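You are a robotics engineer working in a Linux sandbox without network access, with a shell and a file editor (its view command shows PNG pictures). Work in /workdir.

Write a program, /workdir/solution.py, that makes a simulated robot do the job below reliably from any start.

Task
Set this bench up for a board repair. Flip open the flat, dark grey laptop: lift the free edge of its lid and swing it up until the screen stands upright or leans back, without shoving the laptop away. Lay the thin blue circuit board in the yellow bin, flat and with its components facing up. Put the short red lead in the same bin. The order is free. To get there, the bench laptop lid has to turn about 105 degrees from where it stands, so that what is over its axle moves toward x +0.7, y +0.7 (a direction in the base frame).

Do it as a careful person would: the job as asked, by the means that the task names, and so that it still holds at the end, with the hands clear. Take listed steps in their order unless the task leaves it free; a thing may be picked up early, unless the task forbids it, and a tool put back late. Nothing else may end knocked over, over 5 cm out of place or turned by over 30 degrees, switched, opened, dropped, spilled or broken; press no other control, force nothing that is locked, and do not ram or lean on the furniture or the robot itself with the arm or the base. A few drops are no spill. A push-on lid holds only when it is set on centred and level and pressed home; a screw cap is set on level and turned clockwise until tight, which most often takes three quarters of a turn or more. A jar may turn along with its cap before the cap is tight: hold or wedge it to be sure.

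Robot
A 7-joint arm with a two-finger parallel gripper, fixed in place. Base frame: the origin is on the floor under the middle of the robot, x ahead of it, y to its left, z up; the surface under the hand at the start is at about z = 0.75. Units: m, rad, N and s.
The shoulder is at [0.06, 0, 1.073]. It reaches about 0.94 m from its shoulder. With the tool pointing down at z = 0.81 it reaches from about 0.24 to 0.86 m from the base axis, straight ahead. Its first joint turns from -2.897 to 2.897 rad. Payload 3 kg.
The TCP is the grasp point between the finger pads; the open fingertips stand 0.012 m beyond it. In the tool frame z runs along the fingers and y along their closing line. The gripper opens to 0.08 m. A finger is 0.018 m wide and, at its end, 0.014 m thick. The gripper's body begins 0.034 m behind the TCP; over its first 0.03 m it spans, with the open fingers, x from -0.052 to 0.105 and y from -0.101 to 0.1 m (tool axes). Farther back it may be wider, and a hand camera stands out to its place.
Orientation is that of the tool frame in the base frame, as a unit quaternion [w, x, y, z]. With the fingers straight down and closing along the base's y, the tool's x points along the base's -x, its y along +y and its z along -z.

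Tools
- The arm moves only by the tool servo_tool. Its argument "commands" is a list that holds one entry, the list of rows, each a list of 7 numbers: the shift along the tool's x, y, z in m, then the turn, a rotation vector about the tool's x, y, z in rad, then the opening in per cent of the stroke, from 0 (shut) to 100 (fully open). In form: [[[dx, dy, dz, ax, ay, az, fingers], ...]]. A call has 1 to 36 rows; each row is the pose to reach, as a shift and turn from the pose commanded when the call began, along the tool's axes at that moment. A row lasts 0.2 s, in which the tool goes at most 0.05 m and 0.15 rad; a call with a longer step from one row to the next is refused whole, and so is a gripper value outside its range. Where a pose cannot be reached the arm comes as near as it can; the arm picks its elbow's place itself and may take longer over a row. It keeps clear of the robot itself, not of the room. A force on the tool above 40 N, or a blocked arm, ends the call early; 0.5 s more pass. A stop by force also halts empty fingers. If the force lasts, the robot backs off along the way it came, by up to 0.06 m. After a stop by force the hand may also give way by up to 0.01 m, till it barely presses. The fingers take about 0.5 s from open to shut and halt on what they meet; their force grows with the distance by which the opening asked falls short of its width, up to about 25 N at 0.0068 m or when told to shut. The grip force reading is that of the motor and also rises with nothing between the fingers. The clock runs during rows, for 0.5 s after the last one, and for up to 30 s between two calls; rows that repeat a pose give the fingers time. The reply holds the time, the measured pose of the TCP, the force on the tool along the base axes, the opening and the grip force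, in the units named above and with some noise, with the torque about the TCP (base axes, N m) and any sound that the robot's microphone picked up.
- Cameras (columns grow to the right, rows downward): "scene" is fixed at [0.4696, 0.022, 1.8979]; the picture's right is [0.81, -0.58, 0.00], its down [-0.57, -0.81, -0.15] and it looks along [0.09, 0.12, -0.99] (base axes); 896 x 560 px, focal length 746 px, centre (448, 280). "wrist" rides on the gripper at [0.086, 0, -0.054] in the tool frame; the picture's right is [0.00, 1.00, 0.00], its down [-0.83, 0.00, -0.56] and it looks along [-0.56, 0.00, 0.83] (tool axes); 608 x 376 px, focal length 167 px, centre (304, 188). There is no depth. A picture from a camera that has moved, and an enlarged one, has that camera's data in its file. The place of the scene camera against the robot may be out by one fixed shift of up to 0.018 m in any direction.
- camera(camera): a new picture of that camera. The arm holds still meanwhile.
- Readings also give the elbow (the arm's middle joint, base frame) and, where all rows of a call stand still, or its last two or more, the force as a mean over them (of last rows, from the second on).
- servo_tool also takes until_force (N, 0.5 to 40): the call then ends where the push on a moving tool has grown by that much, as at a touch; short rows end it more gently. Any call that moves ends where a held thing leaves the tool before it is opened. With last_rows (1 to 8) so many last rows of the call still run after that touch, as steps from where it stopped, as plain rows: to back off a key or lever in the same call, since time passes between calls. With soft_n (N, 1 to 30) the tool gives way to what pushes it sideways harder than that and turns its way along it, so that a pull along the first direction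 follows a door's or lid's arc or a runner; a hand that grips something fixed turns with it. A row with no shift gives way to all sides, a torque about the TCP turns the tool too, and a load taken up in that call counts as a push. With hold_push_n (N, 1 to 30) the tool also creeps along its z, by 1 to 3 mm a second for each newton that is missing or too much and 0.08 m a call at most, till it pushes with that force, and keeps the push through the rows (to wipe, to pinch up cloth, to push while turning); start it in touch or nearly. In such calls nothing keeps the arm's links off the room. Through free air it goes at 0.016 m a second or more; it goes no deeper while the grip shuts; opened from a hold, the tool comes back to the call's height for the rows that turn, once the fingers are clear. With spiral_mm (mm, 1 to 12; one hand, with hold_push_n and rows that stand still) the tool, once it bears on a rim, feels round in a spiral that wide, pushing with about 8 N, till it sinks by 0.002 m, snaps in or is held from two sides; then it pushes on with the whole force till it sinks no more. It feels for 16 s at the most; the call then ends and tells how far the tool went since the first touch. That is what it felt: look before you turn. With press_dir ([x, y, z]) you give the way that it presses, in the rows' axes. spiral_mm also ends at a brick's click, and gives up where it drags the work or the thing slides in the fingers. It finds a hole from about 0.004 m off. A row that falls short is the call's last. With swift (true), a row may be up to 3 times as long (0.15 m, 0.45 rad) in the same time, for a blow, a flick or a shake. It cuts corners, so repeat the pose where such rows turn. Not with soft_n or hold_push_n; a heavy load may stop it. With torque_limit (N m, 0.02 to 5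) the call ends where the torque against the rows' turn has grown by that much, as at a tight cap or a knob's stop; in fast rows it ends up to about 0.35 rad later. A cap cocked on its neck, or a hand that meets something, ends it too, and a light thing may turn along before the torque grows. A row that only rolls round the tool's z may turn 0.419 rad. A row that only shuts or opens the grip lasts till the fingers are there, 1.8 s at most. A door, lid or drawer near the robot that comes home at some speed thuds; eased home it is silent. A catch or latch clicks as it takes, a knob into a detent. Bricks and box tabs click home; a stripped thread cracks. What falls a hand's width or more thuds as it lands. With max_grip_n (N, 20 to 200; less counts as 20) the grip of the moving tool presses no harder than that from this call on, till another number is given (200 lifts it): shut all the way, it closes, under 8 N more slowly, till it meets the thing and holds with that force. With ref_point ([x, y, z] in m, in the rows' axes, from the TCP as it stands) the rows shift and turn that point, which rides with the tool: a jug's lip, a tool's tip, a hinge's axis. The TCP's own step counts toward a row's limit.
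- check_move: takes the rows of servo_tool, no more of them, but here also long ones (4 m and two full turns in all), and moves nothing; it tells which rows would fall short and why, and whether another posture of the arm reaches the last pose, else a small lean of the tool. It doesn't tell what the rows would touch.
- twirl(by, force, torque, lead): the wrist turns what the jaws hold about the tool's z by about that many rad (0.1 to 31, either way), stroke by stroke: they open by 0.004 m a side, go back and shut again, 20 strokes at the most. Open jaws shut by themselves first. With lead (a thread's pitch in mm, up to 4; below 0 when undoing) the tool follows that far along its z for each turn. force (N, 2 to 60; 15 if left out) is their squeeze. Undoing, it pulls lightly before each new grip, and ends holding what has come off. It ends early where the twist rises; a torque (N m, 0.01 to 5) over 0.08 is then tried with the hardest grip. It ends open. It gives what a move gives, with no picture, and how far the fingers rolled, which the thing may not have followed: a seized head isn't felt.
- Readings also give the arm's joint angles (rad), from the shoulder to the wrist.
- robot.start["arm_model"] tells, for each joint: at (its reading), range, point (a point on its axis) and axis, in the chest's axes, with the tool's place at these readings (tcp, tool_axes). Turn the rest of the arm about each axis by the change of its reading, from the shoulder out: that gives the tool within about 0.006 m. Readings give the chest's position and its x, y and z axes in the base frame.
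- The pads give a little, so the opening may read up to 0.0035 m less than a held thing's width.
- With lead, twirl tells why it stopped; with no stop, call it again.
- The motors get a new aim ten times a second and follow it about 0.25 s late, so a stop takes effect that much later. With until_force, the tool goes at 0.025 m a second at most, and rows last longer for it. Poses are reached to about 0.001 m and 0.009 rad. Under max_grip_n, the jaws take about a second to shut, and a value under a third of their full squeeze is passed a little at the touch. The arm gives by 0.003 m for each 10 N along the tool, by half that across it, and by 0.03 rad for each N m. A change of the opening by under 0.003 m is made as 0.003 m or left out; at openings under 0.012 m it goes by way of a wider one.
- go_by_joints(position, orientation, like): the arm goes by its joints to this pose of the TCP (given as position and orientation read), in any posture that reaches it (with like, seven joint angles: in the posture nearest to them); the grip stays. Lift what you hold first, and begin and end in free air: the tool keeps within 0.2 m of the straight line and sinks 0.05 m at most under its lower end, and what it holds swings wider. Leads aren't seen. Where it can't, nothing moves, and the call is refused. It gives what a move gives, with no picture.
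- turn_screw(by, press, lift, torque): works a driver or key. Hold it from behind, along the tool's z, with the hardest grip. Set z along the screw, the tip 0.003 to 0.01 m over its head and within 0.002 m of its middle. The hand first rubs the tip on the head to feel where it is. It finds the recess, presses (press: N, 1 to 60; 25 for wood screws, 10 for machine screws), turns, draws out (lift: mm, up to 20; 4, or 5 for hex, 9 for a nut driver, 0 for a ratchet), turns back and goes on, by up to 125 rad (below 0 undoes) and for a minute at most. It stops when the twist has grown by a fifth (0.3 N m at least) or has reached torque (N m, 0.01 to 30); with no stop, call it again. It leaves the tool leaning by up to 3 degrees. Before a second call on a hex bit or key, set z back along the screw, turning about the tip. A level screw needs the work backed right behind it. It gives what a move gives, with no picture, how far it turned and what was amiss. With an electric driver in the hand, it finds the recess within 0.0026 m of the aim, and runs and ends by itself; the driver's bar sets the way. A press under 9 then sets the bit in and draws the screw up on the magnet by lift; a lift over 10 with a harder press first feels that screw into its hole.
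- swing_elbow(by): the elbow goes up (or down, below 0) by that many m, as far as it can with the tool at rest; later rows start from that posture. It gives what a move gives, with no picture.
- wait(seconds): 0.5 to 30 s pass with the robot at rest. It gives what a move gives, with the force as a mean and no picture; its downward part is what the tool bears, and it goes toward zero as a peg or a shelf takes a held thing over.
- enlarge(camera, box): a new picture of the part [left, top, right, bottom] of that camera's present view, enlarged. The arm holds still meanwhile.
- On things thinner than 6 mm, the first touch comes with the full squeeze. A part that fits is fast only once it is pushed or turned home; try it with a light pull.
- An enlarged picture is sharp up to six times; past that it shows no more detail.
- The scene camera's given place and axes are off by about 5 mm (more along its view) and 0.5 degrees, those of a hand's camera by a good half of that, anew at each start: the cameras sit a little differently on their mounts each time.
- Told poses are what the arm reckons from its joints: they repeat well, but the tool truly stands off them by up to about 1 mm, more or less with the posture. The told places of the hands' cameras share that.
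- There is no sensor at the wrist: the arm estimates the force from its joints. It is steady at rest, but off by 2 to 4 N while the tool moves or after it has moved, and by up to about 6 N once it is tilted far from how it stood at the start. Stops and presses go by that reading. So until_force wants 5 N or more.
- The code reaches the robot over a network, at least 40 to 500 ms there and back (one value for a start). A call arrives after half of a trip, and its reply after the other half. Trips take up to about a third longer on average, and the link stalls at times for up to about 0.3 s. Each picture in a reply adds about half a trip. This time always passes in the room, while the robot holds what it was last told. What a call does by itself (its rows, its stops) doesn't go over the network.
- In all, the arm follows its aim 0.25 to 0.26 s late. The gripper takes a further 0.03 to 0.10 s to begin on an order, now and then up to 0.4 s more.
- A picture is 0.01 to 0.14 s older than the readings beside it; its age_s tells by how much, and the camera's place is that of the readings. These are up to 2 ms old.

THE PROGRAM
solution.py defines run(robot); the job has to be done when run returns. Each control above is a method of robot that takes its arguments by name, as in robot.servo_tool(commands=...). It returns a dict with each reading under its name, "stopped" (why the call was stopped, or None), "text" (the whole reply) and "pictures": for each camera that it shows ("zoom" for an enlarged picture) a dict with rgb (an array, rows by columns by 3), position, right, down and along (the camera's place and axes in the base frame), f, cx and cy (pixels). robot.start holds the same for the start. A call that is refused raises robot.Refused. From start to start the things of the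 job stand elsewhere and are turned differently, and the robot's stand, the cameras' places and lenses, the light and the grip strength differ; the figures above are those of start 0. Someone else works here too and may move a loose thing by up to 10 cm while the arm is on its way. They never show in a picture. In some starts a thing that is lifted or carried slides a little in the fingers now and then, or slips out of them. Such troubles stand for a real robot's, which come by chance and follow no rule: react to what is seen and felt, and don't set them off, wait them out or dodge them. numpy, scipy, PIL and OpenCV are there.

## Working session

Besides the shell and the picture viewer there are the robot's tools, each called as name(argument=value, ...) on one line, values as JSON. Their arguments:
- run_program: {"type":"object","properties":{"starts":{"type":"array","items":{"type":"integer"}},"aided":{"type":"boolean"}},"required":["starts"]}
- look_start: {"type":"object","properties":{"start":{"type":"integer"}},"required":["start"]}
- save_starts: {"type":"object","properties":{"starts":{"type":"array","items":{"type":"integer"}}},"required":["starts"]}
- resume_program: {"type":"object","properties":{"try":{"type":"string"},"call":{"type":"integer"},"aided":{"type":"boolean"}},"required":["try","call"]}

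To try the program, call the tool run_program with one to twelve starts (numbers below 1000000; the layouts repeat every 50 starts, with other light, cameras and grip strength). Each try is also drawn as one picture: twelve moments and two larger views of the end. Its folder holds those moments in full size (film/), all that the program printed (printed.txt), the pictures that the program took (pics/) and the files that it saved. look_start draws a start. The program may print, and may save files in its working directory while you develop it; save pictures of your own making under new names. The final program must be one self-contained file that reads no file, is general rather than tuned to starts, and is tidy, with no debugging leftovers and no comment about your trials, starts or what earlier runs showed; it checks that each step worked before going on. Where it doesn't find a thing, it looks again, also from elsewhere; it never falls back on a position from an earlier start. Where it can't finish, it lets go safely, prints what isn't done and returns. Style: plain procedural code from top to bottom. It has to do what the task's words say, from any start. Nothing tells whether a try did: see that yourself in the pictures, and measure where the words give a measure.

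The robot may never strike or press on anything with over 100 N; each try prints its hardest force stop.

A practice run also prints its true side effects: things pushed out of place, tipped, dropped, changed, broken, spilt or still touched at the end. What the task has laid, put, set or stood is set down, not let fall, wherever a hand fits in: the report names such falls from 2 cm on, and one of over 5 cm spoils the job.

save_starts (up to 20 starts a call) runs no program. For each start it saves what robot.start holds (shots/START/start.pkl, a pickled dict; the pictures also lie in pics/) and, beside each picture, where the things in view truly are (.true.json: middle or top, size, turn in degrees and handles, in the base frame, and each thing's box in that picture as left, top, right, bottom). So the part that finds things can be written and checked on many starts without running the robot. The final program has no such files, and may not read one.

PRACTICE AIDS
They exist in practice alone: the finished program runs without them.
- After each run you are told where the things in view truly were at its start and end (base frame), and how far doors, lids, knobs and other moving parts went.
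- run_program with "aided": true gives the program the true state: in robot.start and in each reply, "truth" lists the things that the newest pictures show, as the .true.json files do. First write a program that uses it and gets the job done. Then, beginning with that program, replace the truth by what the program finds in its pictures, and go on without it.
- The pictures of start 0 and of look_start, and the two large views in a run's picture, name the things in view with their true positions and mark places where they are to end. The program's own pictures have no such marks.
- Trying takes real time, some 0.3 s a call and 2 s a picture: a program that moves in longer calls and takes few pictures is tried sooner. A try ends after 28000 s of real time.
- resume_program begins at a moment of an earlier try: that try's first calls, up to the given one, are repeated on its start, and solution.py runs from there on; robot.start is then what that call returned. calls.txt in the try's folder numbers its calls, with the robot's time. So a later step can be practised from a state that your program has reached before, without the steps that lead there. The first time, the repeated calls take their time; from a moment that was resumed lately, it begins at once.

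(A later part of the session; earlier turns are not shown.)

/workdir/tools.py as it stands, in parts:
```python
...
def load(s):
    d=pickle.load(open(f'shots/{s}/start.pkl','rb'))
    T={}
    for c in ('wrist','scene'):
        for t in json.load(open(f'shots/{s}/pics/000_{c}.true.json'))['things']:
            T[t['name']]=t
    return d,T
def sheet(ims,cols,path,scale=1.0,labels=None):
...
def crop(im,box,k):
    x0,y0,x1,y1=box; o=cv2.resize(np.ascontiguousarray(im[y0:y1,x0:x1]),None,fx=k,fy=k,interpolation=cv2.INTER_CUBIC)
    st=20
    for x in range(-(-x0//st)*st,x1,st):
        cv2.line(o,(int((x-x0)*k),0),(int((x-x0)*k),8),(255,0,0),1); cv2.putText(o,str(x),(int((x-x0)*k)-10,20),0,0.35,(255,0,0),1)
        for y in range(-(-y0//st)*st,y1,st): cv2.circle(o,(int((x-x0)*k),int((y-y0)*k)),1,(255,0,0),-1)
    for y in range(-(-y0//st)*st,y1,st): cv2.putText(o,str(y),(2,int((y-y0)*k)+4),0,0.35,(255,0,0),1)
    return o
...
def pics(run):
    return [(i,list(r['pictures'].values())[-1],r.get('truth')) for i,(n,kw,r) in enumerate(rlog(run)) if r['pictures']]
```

```bash
cd /workdir && cat src/4_plan.py src/5_job.py src/9_dev.py
```

```text
# ---------------------------------------------------------------- planning grasps and set-downs

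def grasp_options(name, pose):
    """(cost, fit for the bin, spot, yaw, tilt, roll, opening, width, swing) for each way to take a thing.

    The hand only fits into the bin close to a side wall, with its camera outside of it,
    so a grasp that is fit for the bin is near one end, with the camera beyond that end.
    """
    options = []
    tilts = np.radians([4, -6, 14, -16, 26, -25, 38])
    for yaw, tilt in product((pose[3], pose[3] + np.pi), tilts):
        if name == "board":
            for along, opening in product((0.032, 0.038, 0.02, 0, -0.02, -0.036), (STROKE, 0.076)):
                fit = along > 0.03 and tilt == tilts[0]
                cost = abs(tilt) + 5 * abs(along) + 100 * (STROKE - opening) - fit
                options.append((cost, fit, pose[:3] + along * heading(yaw), yaw, tilt, 0, opening, SIZE[name][1], 0))
            for across in (0, 1):
                spot = to_world(pose, WORLD["terminal"]) + 0.0045 * UP
                options.append((0.8 + abs(tilt), False, spot, yaw + (1 - across) * np.pi / 2, tilt, 0,
                                TERMINAL[across] + 0.014, TERMINAL[across], 0))
        else:
            for along, roll, swing in product((0.04, 0.02, 0, -0.02, -0.04, 0.05, -0.05), (0, -0.15, 0.15, -0.28, 0.28),
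                                              (0, -0.35, 0.35, -0.7, 0.7, -1.0, 1.0)):
                fit = along == 0.04 and tilt == tilts[0] and roll == 0 and swing == 0
                cost = abs(tilt) + 5 * abs(along) + 2 * abs(roll) + 1.5 * abs(swing) - fit
                opening = min(STROKE, (0.028 + 0.018 * abs(np.sin(swing))) / np.cos(swing))
                options.append((cost, fit, pose[:3] + along * heading(yaw), yaw + swing, tilt, roll, opening, 0.007, swing))
    return sorted(options, key=lambda option: option[0])


def plan_grasp(name, pose, only_fit=False):
    """The best grasp that is in reach and clear of everything else, or None."""
    boxes = obstacles(but=[name])
    options = [option for option in grasp_options(name, pose) if option[1] or not only_fit]
    ranked = [(option[0] + extra + 0.01 * np.linalg.norm(heading(option[3]) - ARM["frame"][:, 0]), margin, option)
              for option in options for margin, extra in ((0.015, 0), (0.007, 0.3), (0.003, 2.5))]
    for _, margin, option in sorted(ranked, key=lambda entry: entry[0]):
        _, fit, spot, yaw, tilt, roll, opening, width, swing = option
        frame = tool_frame(yaw, tilt, roll)
        lift = 0.005 * abs(np.sin(tilt)) + (opening / 2 + 0.014) * abs(np.sin(roll))
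        if lift > 0.0085:
            continue
        place = spot - 0.008 * frame[:, 2]
        place[2] = spot[2] + lift - TIP * frame[2, 2]
        if (place + ARM["hand"] @ frame.T)[:, 2].min() < BENCH + 0.008:
            continue
        after = np.r_[spot + turn(UP * swing) @ (pose[:3] - spot), pose[3] + swing]
        if swing and clearance(to_world(after, skin(*bounds(name))), boxes) < 0.004:
            continue
        way = [(place + rise * UP, frame) for rise in (0, 0.03, 0.07)]
        if reachable(way, hand_points(opening), boxes, margin):
            load = (to_world(after, skin(*bounds(name))) - place) @ frame
            return dict(place=place, frame=frame, opening=opening, width=width, fit=fit, load=load, pose=after)
    return None


def plan_rest(name, grasp):
    """The TCP's pose that lays a held thing in the open, where it can be taken for the bin."""
    edge, pose, boxes = WORLD["edge"], grasp["pose"], obstacles(but=[name])
    middle = to_local(edge, WORLD["bin"][:3])[1]
    spots = to_world(edge, list(product(np.arange(0.09, 0.3, 0.03), middle + np.arange(-0.45, 0.45, 0.03), [0])))
    spots = [spot for spot in spots if clearance(spot, boxes) > 0.085]
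    spots.sort(key=lambda spot: np.linalg.norm(spot - pose[:3]) - 3 * min(clearance(spot, boxes), 0.13)
               + 2 * max(np.linalg.norm((spot - ARM["point"][0])[:2]), 0.68))
    points = np.vstack([hand_points(grasp["opening"]), grasp["load"]])
    for spot, swing in product(spots, (0, -0.6, 0.6, -1.3, 1.3)):
        place = spot + turn(UP * swing) @ (grasp["place"] - pose[:3])
        frame = turn(UP * swing) @ grasp["frame"]
        rest = np.r_[spot, pose[3] + swing]
        if (reachable([(place, frame), (place + 0.07 * UP, frame)], points, boxes, 0.012)
                and plan_grasp(name, rest, only_fit=True)):
            return place, frame, rest
    raise Setback("there is no free place on the bench")


def bin_walls(slack):
    pose, (low, high) = WORLD["bin"], bounds("bin")
    low, high, (length, width) = low - [slack, slack, 0], high + [slack, slack, 0], BIN_INSIDE - slack
    return [(pose, low, [high[0], -width, high[2]]), (pose, [low[0], width, 0], high),
            (pose, low, [-length, high[1], BIN_FRONT_WALL]), (pose, [length, low[1], 0], high)]


def plan_set_down(name, opening):
    """Poses that lead over the bin's low front wall and down to the lowest release that fits."""
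    pose, load = WORLD["bin"], ARM["load"]
    boxes = bin_walls(0.003) + obstacles(but=["bin", name])
    points = np.vstack([hand_points(opening), load])
    depth = -0.015 if name == "board" else -0.075
    options = []
    for side, tilt, lean, yaw in product((-1, 1), np.radians([16, 20, 24, 12]), np.radians([0, 4, 8, 13]), (0, -0.12, 0.12)):
        frame = tool_frame(pose[3] + side * np.pi / 2 + yaw, tilt, side * lean)
        hang = load @ frame.T
        for along, across, rise in product((0, -0.01, 0.012, -0.022), (0, 0.005, 0.01), np.arange(0.002, 0.03, 0.003)):
            height = rise + hang[:, 2].mean() - hang[:, 2].min()
            place = to_world(pose, [depth + along, side * across, BIN_FLOOR + height]) - hang.mean(0)
            if place[2] > BENCH + 0.03:
                cost = height + 0.3 * abs(along) + 0.02 * (lean + abs(yaw)) + 0.001 * side
                options.append((cost, height, place, frame, BENCH + BIN_FRONT_WALL + 0.018 - hang[:, 2].min()))
    for _, height, place, frame, over in sorted(options, key=lambda option: option[0]):
        above = np.r_[place[:2], over]
        before = above - (to_local(pose, place)[0] + 0.19) * heading(pose[3])
        way = [(p, frame) for p in (place, (2 * place + above) / 3, (place + 2 * above) / 3, above, (above + before) / 2, before)]
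        if reachable(way, points, boxes, 0.003):
            return [(before + 0.02 * UP, frame), (above, frame), (place, frame)], height
    return None, np.inf


# ---------------------------------------------------------------- dev job (aided)
NAMES={'motor driver board':'board','red spliced lead':'lead','yellow parts bin 901':'bin','bench laptop lid':'laptop'}
def truth(r):
    for t in r.get('truth') or []:
        n=NAMES.get(t['name'])
        if n in('board','lead'): WORLD[n]=np.r_[t['centre'][:2],t['foot_top_z'][0],np.radians(t['yaw'])]
        if n=='bin': WORLD[n]=np.r_[t['top'][:2],BENCH,np.radians(t['yaw']+90)]
        if n=='laptop':
            a=bearing(t['axis'])-np.pi/2; WORLD[n]=np.r_[(np.array(t['pivot'])-0.115*heading(a))[:2],BENCH,a]; WORLD['lid']=np.radians(t['now'])
def snap(robot,name=None):
    r=robot.camera(camera='wrist'); keep=dict(WORLD); truth(r)
    if len(ARM['load']): WORLD.pop(ARM['held'],None)
    if name:
        p=r['pictures']['wrist']; d=to_world(WORLD[name],corners(*bounds(name)))-p['position']; z=d@p['along']
        x=p['cx']+p['f']*(d@p['right'])/z; y=p['cy']+p['f']*(d@p['down'])/z
        b=[int(max(0,x.min()-20)),int(max(0,y.min()-20)),int(min(608,x.max()+20)),int(min(376,y.max()+20))]
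        if b[2]>b[0]+10 and b[3]>b[1]+10: robot.enlarge(camera='wrist',box=b)
def view(robot,target,h=0.3):
    e=WORLD['edge']; travel(robot,to_world(e,[0.1,to_local(e,target[:3])[1],h]),tool_frame(e[3]+np.pi))
def stow(robot,name):
    try: view(robot,WORLD[name],0.25); snap(robot,name)
    except Setback as e: print(e)
    for i in range(3):
        g=plan_grasp(name,WORLD[name]); print('grasp',{k:v for k,v in g.items() if k not in('load','frame')},g['frame'][:,2])
        set_grip(robot,g['opening']); travel(robot,g['place']+0.07*UP,g['frame']); old=WORLD[name]; snap(robot,name)
        if np.abs(old-WORLD[name]).max()<0.003: break
    move(robot,[(g['place']+0.005*UP,g['frame'])],0.02)
    if abs(g['width']-0.015)<0.0075: move(robot,[(g['place'],g['frame'])])
    else:
        t=feel(robot,-0.009*UP); print('touch',t,ARM['place']-g['place'])
        move(robot,[(ARM['aim'][0]+(-0.0003 if name=='board' else 0.0005)*UP,g['frame'])])
    set_grip(robot,0); ARM['load']=g['load']; ARM['held']=name; WORLD.pop(name)
    move(robot,[(g['place']+0.07*UP,g['frame'])],0.015); snap(robot); print('held',ARM['opening'])
    if ARM['opening']<0.002: raise Setback('empty')
    if not g['fit']:
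        p,R,rest=plan_rest(name,g); travel(robot,p+0.07*UP,R); move(robot,[(p+0.005*UP,R)],0.02); feel(robot,-0.006*UP); set_grip(robot,g['opening']); ARM['load']=np.zeros((0,3)); move(robot,[(p+0.07*UP,R)]); snap(robot); return False
    op=STROKE if name=='board' else 0.018
    way,h=plan_set_down(name,op); print('setdown',h,to_local(WORLD['bin'],way[2][0]),way[2][1][:,2]@turn(UP*WORLD['bin'][3]))
    travel(robot,*way[0]); snap(robot); move(robot,way[1:2],0.02); snap(robot); move(robot,way[2:],0.005,until_force=6); snap(robot)
    set_grip(robot,op); ARM['load']=np.zeros((0,3)); move(robot,way[1:2],0.02); snap(robot); move(robot,way[:1]); set_grip(robot,STROKE)
    b=WORLD['bin']; travel(robot,to_world(b,[-0.08,0,0.2]),tool_frame(b[3]+np.pi)); snap(robot,'bin')
    return True
def run(robot):
    load_arm(robot.start); truth(robot.start); L=WORLD['laptop']
    ed={0.624:-0.23,0.402:-0.21,0.3:-0.122,0.371:-0.122,0.354:-0.14}.get(round(L[0],3),-0.172)
    if abs(L[0]-0.402)<0.002: ed=-0.21
    WORLD['edge']=np.r_[to_world(L,[ed,0,0]),L[3]]; WORLD['terminal']=np.array([-0.031,0.028,0])
    view(robot,WORLD['bin']); snap(robot,'bin')
    for name in ('board','lead'):
        for i in range(4):
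            try:
                if stow(robot,name): break
            except Setback as e:
                print('SETBACK',e); set_grip(robot,STROKE); ARM['load']=np.zeros((0,3)); servo(robot,[(ARM['place']+0.07*UP,ARM['frame'])]); snap(robot); truth(robot.camera(camera='scene'))
    set_grip(robot,STROKE); view(robot,WORLD['laptop']); snap(robot,'laptop'); L=WORLD['laptop']; side=-1
    R=tool_frame(L[3]+np.pi,0,-side*np.radians(43)); k=np.array([0,side*0.04,TIP]); n=-side*heading(L[3]+np.pi/2); v=heading(L[3]+np.pi/2)
    e=to_world(L,[-0.1,side*0.18,LID_GAP_HEIGHT]); p=e-R@k
    travel(robot,p-0.008*n+0.06*UP,R); snap(robot)
    move(robot,[(p-0.008*n-0.005*UP,R)],0.02); feel(robot,-0.012*UP); dz=(ARM['place']+ARM['frame']@k-e)[2]; print('bench touch',dz)
    move(robot,[(p-0.006*n,R)]*2); feel(robot,0.012*n,0.0006); print('gap',to_local(L,ARM['place']+ARM['frame']@k),ARM['force'])
    c=to_local(L,ARM['aim'][0]+R@k+0.0008*n)
    def arc(a):
        Q=turn(v*min(a,0.2+0.4*a))@R; return to_world(L,lid_point(a,0.115-c[0],c[1],c[2]-HINGE_HEIGHT))-Q@k,Q
    move(robot,[arc(a) for a in np.radians(np.linspace(0,4,12))]); print('lift',ARM['force'])
    move(robot,[arc(a) for a in np.radians(np.linspace(6,45,20))]); print('lift',ARM['force'])
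    move(robot,[(ARM['aim'][0]-0.09*n,ARM['aim'][1])]); snap(robot); print('lid',np.degrees(WORLD['lid']),WORLD['laptop']-L)
    view(robot,WORLD['bin']); snap(robot); L=WORLD['laptop']; a0=WORLD['lid']
    def push(a,off=0.0):
        Q=tool_frame(L[3]+np.pi,-np.interp(a,[0.7,1.8],[0.6,0.7]),0.35); return to_world(L,lid_point(a,0.217,0,-0.011-off))-0.003*Q[:,2],Q
    p,Q=push(a0,0.02); travel(robot,p-0.06*Q[:,2],Q); snap(robot); move(robot,[(p,Q)],0.02)
    for a1,a2 in ((a0,1.1),(1.1,1.5),(1.5,LID_GOAL)):
        move(robot,[push(a) for a in np.linspace(a1,a2,10)],0.008); snap(robot); print('push',np.degrees(a2),np.degrees(WORLD['lid']),ARM['force'],WORLD['laptop']-L,ARM['joints'])
    move(robot,[(ARM['aim'][0]-0.08*heading(L[3])+0.02*UP,ARM['aim'][1])]); view(robot,WORLD['laptop']); snap(robot); view(robot,WORLD['bin']); snap(robot)


# ---- development logging
import pickle, time
_run = run
np.set_printoptions(precision=4, suppress=True, linewidth=200)
class _Spy:
    def __init__(s, robot): s.r = robot; s.start = robot.start; s.Refused = robot.Refused; s.log = [('start', {}, robot.start)]; s.f = open('trace.txt', 'w')
    def __getattr__(s, n):
        def call(**kw):
            r = getattr(s.r, n)(**kw); s.log.append((n, kw, r))
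            import inspect
            who = '<'.join(f.function for f in inspect.stack(0)[1:5])
            line = f"{len(s.log)-1} {n} {who} cpu={time.process_time():.0f}"
            if 'position' in r: line += f" t={r['time_s']} p={r['position']} F={r['contact_force']} op={r['opening']} q={np.round(r['joint angles'],2).tolist()}"
            if 'like' in kw: line += f" dq={np.abs(np.array(kw['like'])-r['joint angles']).max():.2f} dp={np.linalg.norm(np.array(kw['position'])-r['position']):.4f}"
            line += ''.join(f" [{k}: {v}]" for k, v in r.items() if v and (k == 'stopped' or 'reach' in k or 'sound' in k or 'hear' in k))
            print(line, file=s.f, flush=True)
            if n in ('camera', 'enlarge'): s.truth = r.get('truth')
            return r
        return call
def run(robot):
    global SPY
    SPY = spy = _Spy(robot); spy.truth = robot.start.get('truth')
    try: _run(spy)
    finally:
        for _, _, r in spy.log:
            for p in r['pictures'].values():
                if 'rgb' in p: p['png'] = cv2.imencode('.png', p.pop('rgb'))[1]
        pickle.dump(spy.log, open('log.pkl', 'wb'))
```

```bash
cd /workdir && cat tools.py; ls runs* 2>/dev/null | head -50; ls shots/0 shots/0/pics; cat shots/0/pics/*scene*.true.json
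```

```text
import pickle, json, numpy as np, cv2
def load(s):
    d=pickle.load(open(f'shots/{s}/start.pkl','rb'))
    T={}
    for c in ('wrist','scene'):
        for t in json.load(open(f'shots/{s}/pics/000_{c}.true.json'))['things']:
            T[t['name']]=t
    return d,T
def sheet(ims,cols,path,scale=1.0,labels=None):
    out=[]
    for i,im in enumerate(ims):
        im=cv2.resize(np.ascontiguousarray(im),None,fx=scale,fy=scale,interpolation=cv2.INTER_AREA)
        if labels: cv2.putText(im,str(labels[i]),(5,20),0,0.7,(255,0,255),2)
        out.append(im)
    h=max(o.shape[0] for o in out); w=max(o.shape[1] for o in out)
    rows=(len(out)+cols-1)//cols
    S=np.zeros((rows*h,cols*w,3),np.uint8)
    for i,o in enumerate(out):
        S[(i//cols)*h:(i//cols)*h+o.shape[0],(i%cols)*w:(i%cols)*w+o.shape[1]]=o
    cv2.imwrite(path,S[:,:,::-1])
def proj(pic,P):
    d=np.array(P,float)-pic['position']; z=d@pic['along']
    return np.stack([pic['cx']+pic['f']*(d@pic['right'])/z, pic['cy']+pic['f']*(d@pic['down'])/z],-1)
def ray(pic,x,y):
    d=np.array(pic['along'])+(x-pic['cx'])/pic['f']*np.array(pic['right'])+(y-pic['cy'])/pic['f']*np.array(pic['down']); return d/np.linalg.norm(d)
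def onz(pic,x,y,z):
    d=ray(pic,x,y); return pic['position']+d*(z-pic['position'][2])/d[2]
def tri(obs):
    A=np.zeros((3,3));b=np.zeros(3)
    for pic,x,y in obs:
        d=ray(pic,x,y);M=np.eye(3)-np.outer(d,d);A+=M;b+=M@pic['position']
    P=np.linalg.solve(A,b)
    return P,[np.round(proj(pic,P)-[x,y],1) for pic,x,y in obs]
def crop(im,box,k):
    x0,y0,x1,y1=box; o=cv2.resize(np.ascontiguousarray(im[y0:y1,x0:x1]),None,fx=k,fy=k,interpolation=cv2.INTER_CUBIC)
    st=20
    for x in range(-(-x0//st)*st,x1,st):
        cv2.line(o,(int((x-x0)*k),0),(int((x-x0)*k),8),(255,0,0),1); cv2.putText(o,str(x),(int((x-x0)*k)-10,20),0,0.35,(255,0,0),1)
        for y in range(-(-y0//st)*st,y1,st): cv2.circle(o,(int((x-x0)*k),int((y-y0)*k)),1,(255,0,0),-1)
    for y in range(-(-y0//st)*st,y1,st): cv2.putText(o,str(y),(2,int((y-y0)*k)+4),0,0.35,(255,0,0),1)
    return o
np.set_printoptions(precision=4,suppress=True,linewidth=160)
def ortho(pic,o,e1,e2,r1,r2,res):
    a=np.arange(r1[0],r1[1],res); b=np.arange(r2[0],r2[1],res)
    P=o+a[:,None,None]*e1+b[None,:,None]*e2
    xy=proj(pic,P).astype(np.float32)-0.5
    xy[((P-pic['position'])@pic['along'])<0.01]=-10
    return cv2.remap(pic['rgb'],xy[...,0],xy[...,1],cv2.INTER_LINEAR)
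def lapframe(T):
    lid=T['bench laptop lid']; c=np.array(lid['centre']); u=np.array(lid['pivot'])-c; u[2]=0
    a=round(np.arctan2(u[1],u[0])/(np.pi/4))*np.pi/4; u=np.array([np.cos(a),np.sin(a),0]); c[2]=0.75
    return c,u,np.array([-u[1],u[0],0])
def rpic(path):
    p={k:(np.array(v) if isinstance(v,list) else v) for k,v in json.load(open(path[:-4]+'.json')).items()}; p['rgb']=np.ascontiguousarray(cv2.imread(path)[:,:,::-1]); return p
def rlog(run):
    L=pickle.load(open(f'runs/{run}/log.pkl','rb'))
    for n,kw,r in L:
        for p in r['pictures'].values():
            if 'png' in p: p['rgb']=cv2.imdecode(p.pop('png'),1)
    return L
def pics(run):
    return [(i,list(r['pictures'].values())[-1],r.get('truth')) for i,(n,kw,r) in enumerate(rlog(run)) if r['pictures']]
002_start2
003_start19
004_start19
005_start19
006_start19
007_start19
008_start2
008_start6
008_start7
shots/0:
pics
start.pkl

shots/0/pics:
000_scene.json
000_scene.png
000_scene.true.json
000_wrist.json
000_wrist.png
000_wrist.true.json
{"time_s": 0.0, "things": [{"name": "bench laptop lid", "centre": [0.362, 0.373, 0.774], "handles": [[0.284, 0.296, 0.774]], "moves": "turns", "axis": [-0.71, 0.71, 0.0], "pivot": [0.443, 0.455, 0.772], "now": -0.0, "shut_open": [0.0, 125.0], "box": [121, 176, 385, 342]}, {"name": "motor driver board", "centre": [0.498, 0.096, 0.756], "size": [0.1, 0.07, 0.013], "yaw": 65.0, "tilt": 0, "foot_top_z": [0.75, 0.763], "box": [405, 310, 461, 383]}, {"name": "yellow parts bin 901", "top": [0.68, 0.281, 0.754], "size": [0.136, 0.216], "yaw": -37.0}, {"name": "red spliced lead", "centre": [0.938, -0.014, 0.755], "size": [0.13, 0.01, 0.01], "yaw": -139.0, "tilt": 0, "foot_top_z": [0.75, 0.76], "box": [696, 200, 716, 281]}, {"name": "bench laptop", "centre": [0.362, 0.373,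 0.759], "size": [0.36, 0.23, 0.018], "yaw": -45.0, "tilt": 0, "foot_top_z": [0.75, 0.768], "box": [127, 198, 386, 343]}, {"name": "yellow parts bin", "centre": [0.68, 0.281, 0.81], "size": [0.158, 0.23, 0.12], "yaw": -37.0, "tilt": 0, "foot_top_z": [0.75, 0.87], "box": [403, 80, 519, 256]}]}
```

```bash
cd /workdir && python3 -c "
from tools import *
ims=[load(s)[0]['pictures']['wrist']['rgb'] for s in range(20)]
sheet(ims,4,'pics/w20.png',0.8,list(range(20)))
ims=[load(s)[0]['pictures']['scene']['rgb'] for s in range(20)]
sheet(ims,4,'pics/s20.png',0.55,list(range(20)))
d,T=load(0); print(d.keys()); print({k:v for k,v in d['pictures']['wrist'].items() if k!='rgb'}); print(d['text'][:1500])
"
```

```text
dict_keys(['stopped', 'text', 'time_s', 'position', 'orientation', 'contact_force', 'torque', 'opening', 'gripper_force', 'joint angles', 'elbow', 'chest position', 'chest axes', 'pictures', 'arm_model'])
{'position': array([0.3441, 0.3361, 1.1941]), 'right': array([ 0.0003,  1.    , -0.0013]), 'down': array([0.8275, 0.0005, 0.5615]), 'along': array([ 0.5615, -0.0012, -0.8275]), 'f': 166.6, 'cx': 304.0, 'cy': 188.0, 'age_s': 0.049}
time_s: 0.0
position: [0.4287, 0.3353, 1.1402]
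orientation: [-0.001, 0.0, 1.0, -0.001]
contact_force: [0.0, 0.0, 0.0]
torque: [0.0, 0.0, 0.0]
opening: 0.0799
gripper_force: 0.0
joint angles: [0.721, -0.19, 0.016, 2.103, 0.003, 1.229, 0.735]
elbow: [0.0749, 0.015, 1.399]
chest position: [-0.0, -0.0001, 1.0729]
chest axes: [[1.0, 0.0, 0.0], [0.0, 1.0, 0.0], [0.0, 0.0, 1.0]]
```

View /workdir/pics/w20.png

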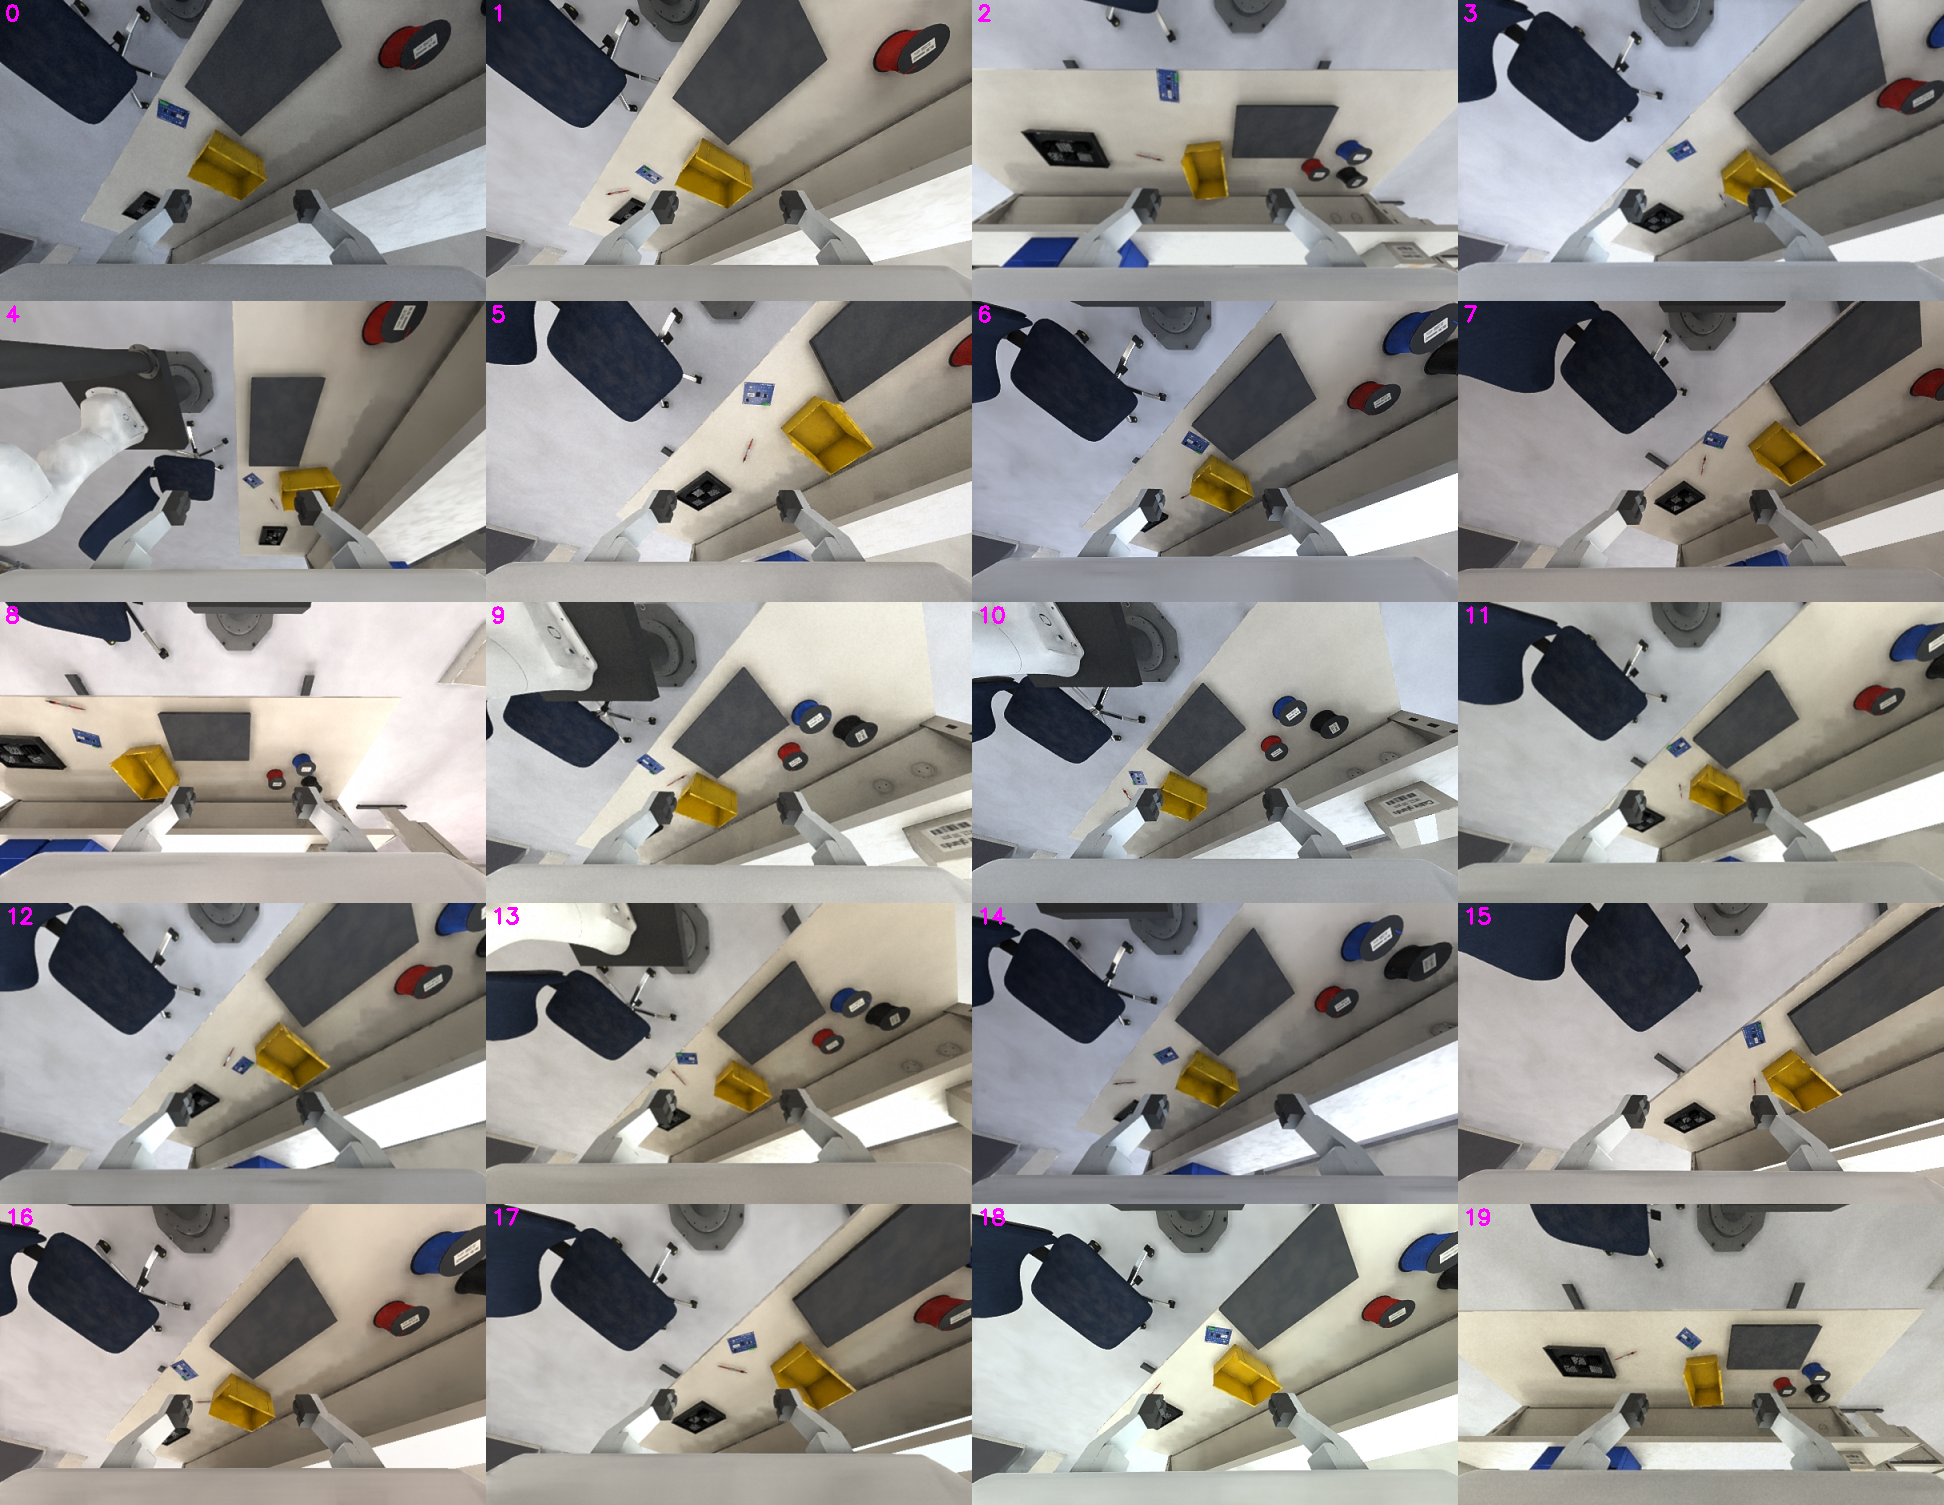

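View /workdir/pics/s20.png

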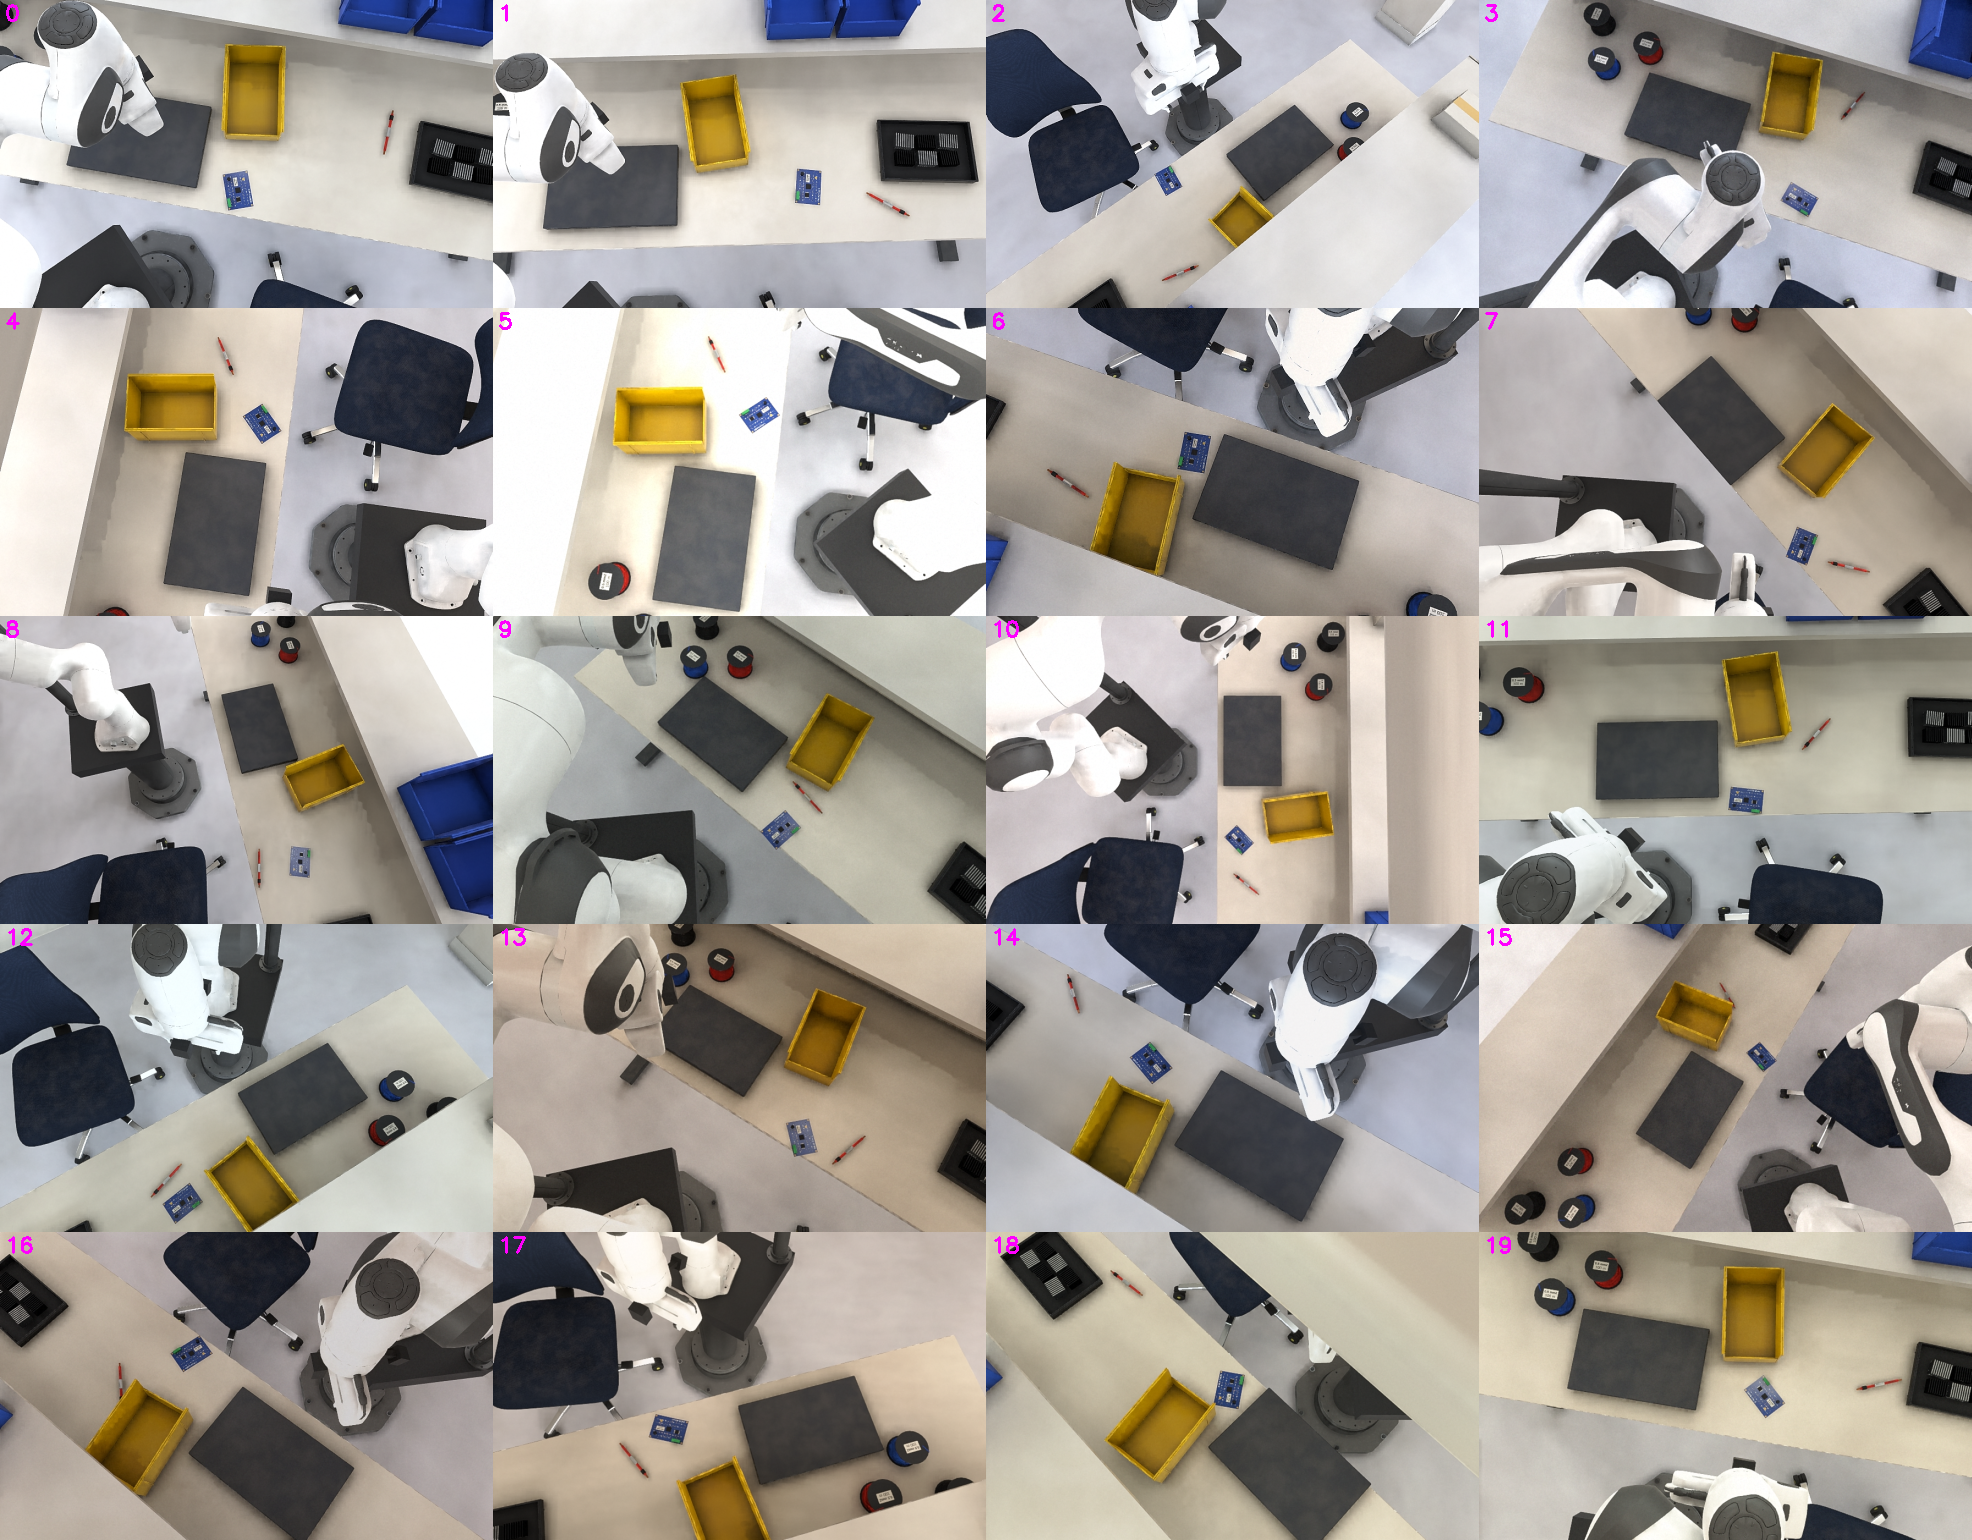

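```bash
cd /workdir && python3 -c "
from tools import *
P=pics('008_start6')
sheet([p['rgb'] for i,p,t in P],5,'pics/a.png',0.64,[i for i,p,t in P])
ims=[]
for s in (0,2,5,8,9,13,14,19):
    im=load(s)[0]['pictures']['wrist']['rgb']
    ims.append(crop(im,(190,220,420,295),4))
sheet(ims,2,'pics/b.png')
print([(i,p['rgb'].shape,p['f']) for i,p,t in P])
"
```

```text
[(0, (376, 608, 3), 166.6), (2, (376, 608, 3), 166.6), (3, (376, 608, 3), 432.0), (5, (376, 608, 3), 166.6), (6, (376, 608, 3), 632.7), (9, (376, 608, 3), 166.6), (10, (376, 608, 3), 355.9), (15, (376, 608, 3), 166.6), (21, (376, 608, 3), 166.6), (23, (376, 608, 3), 166.6), (24, (376, 608, 3), 585.4), (27, (376, 608, 3), 166.6), (28, (376, 608, 3), 540.0), (34, (376, 608, 3), 166.6), (36, (376, 608, 3), 166.6), (38, (376, 608, 3), 166.6), (40, (376, 608, 3), 166.6), (43, (376, 608, 3), 166.6), (47, (376, 608, 3), 166.6), (48, (376, 608, 3), 299.7), (50, (376, 608, 3), 166.6), (51, (376, 608, 3), 1089.2), (54, (376, 608, 3), 166.6), (55, (376, 608, 3), 302.6), (61, (376, 608, 3), 166.6), (67, (376, 608, 3), 166.6), (69, (376, 608, 3), 166.6), (70, (376, 608, 3), 912.5), (72, (376, 608, 3), 166.6), (73, (376, 608, 3), 444.3), (79, (376, 608, 3), 166.6), (81, (376, 608, 3), 166.6), (83, (376, 608, 3), 166.6), (85, (376, 608, 3), 166.6), (88, (376, 608, 3), 166.6), (92, (376, 608, 3), 166.6), (93, (376, 608, 3), 299.7), (95, (376, 608, 3), 166.6), (96, (376, 608, 3), 413.4), (98, (376, 608, 3), 166.6), (106, (376, 608, 3), 166.6), (108, (376, 608, 3), 166.6)]
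```

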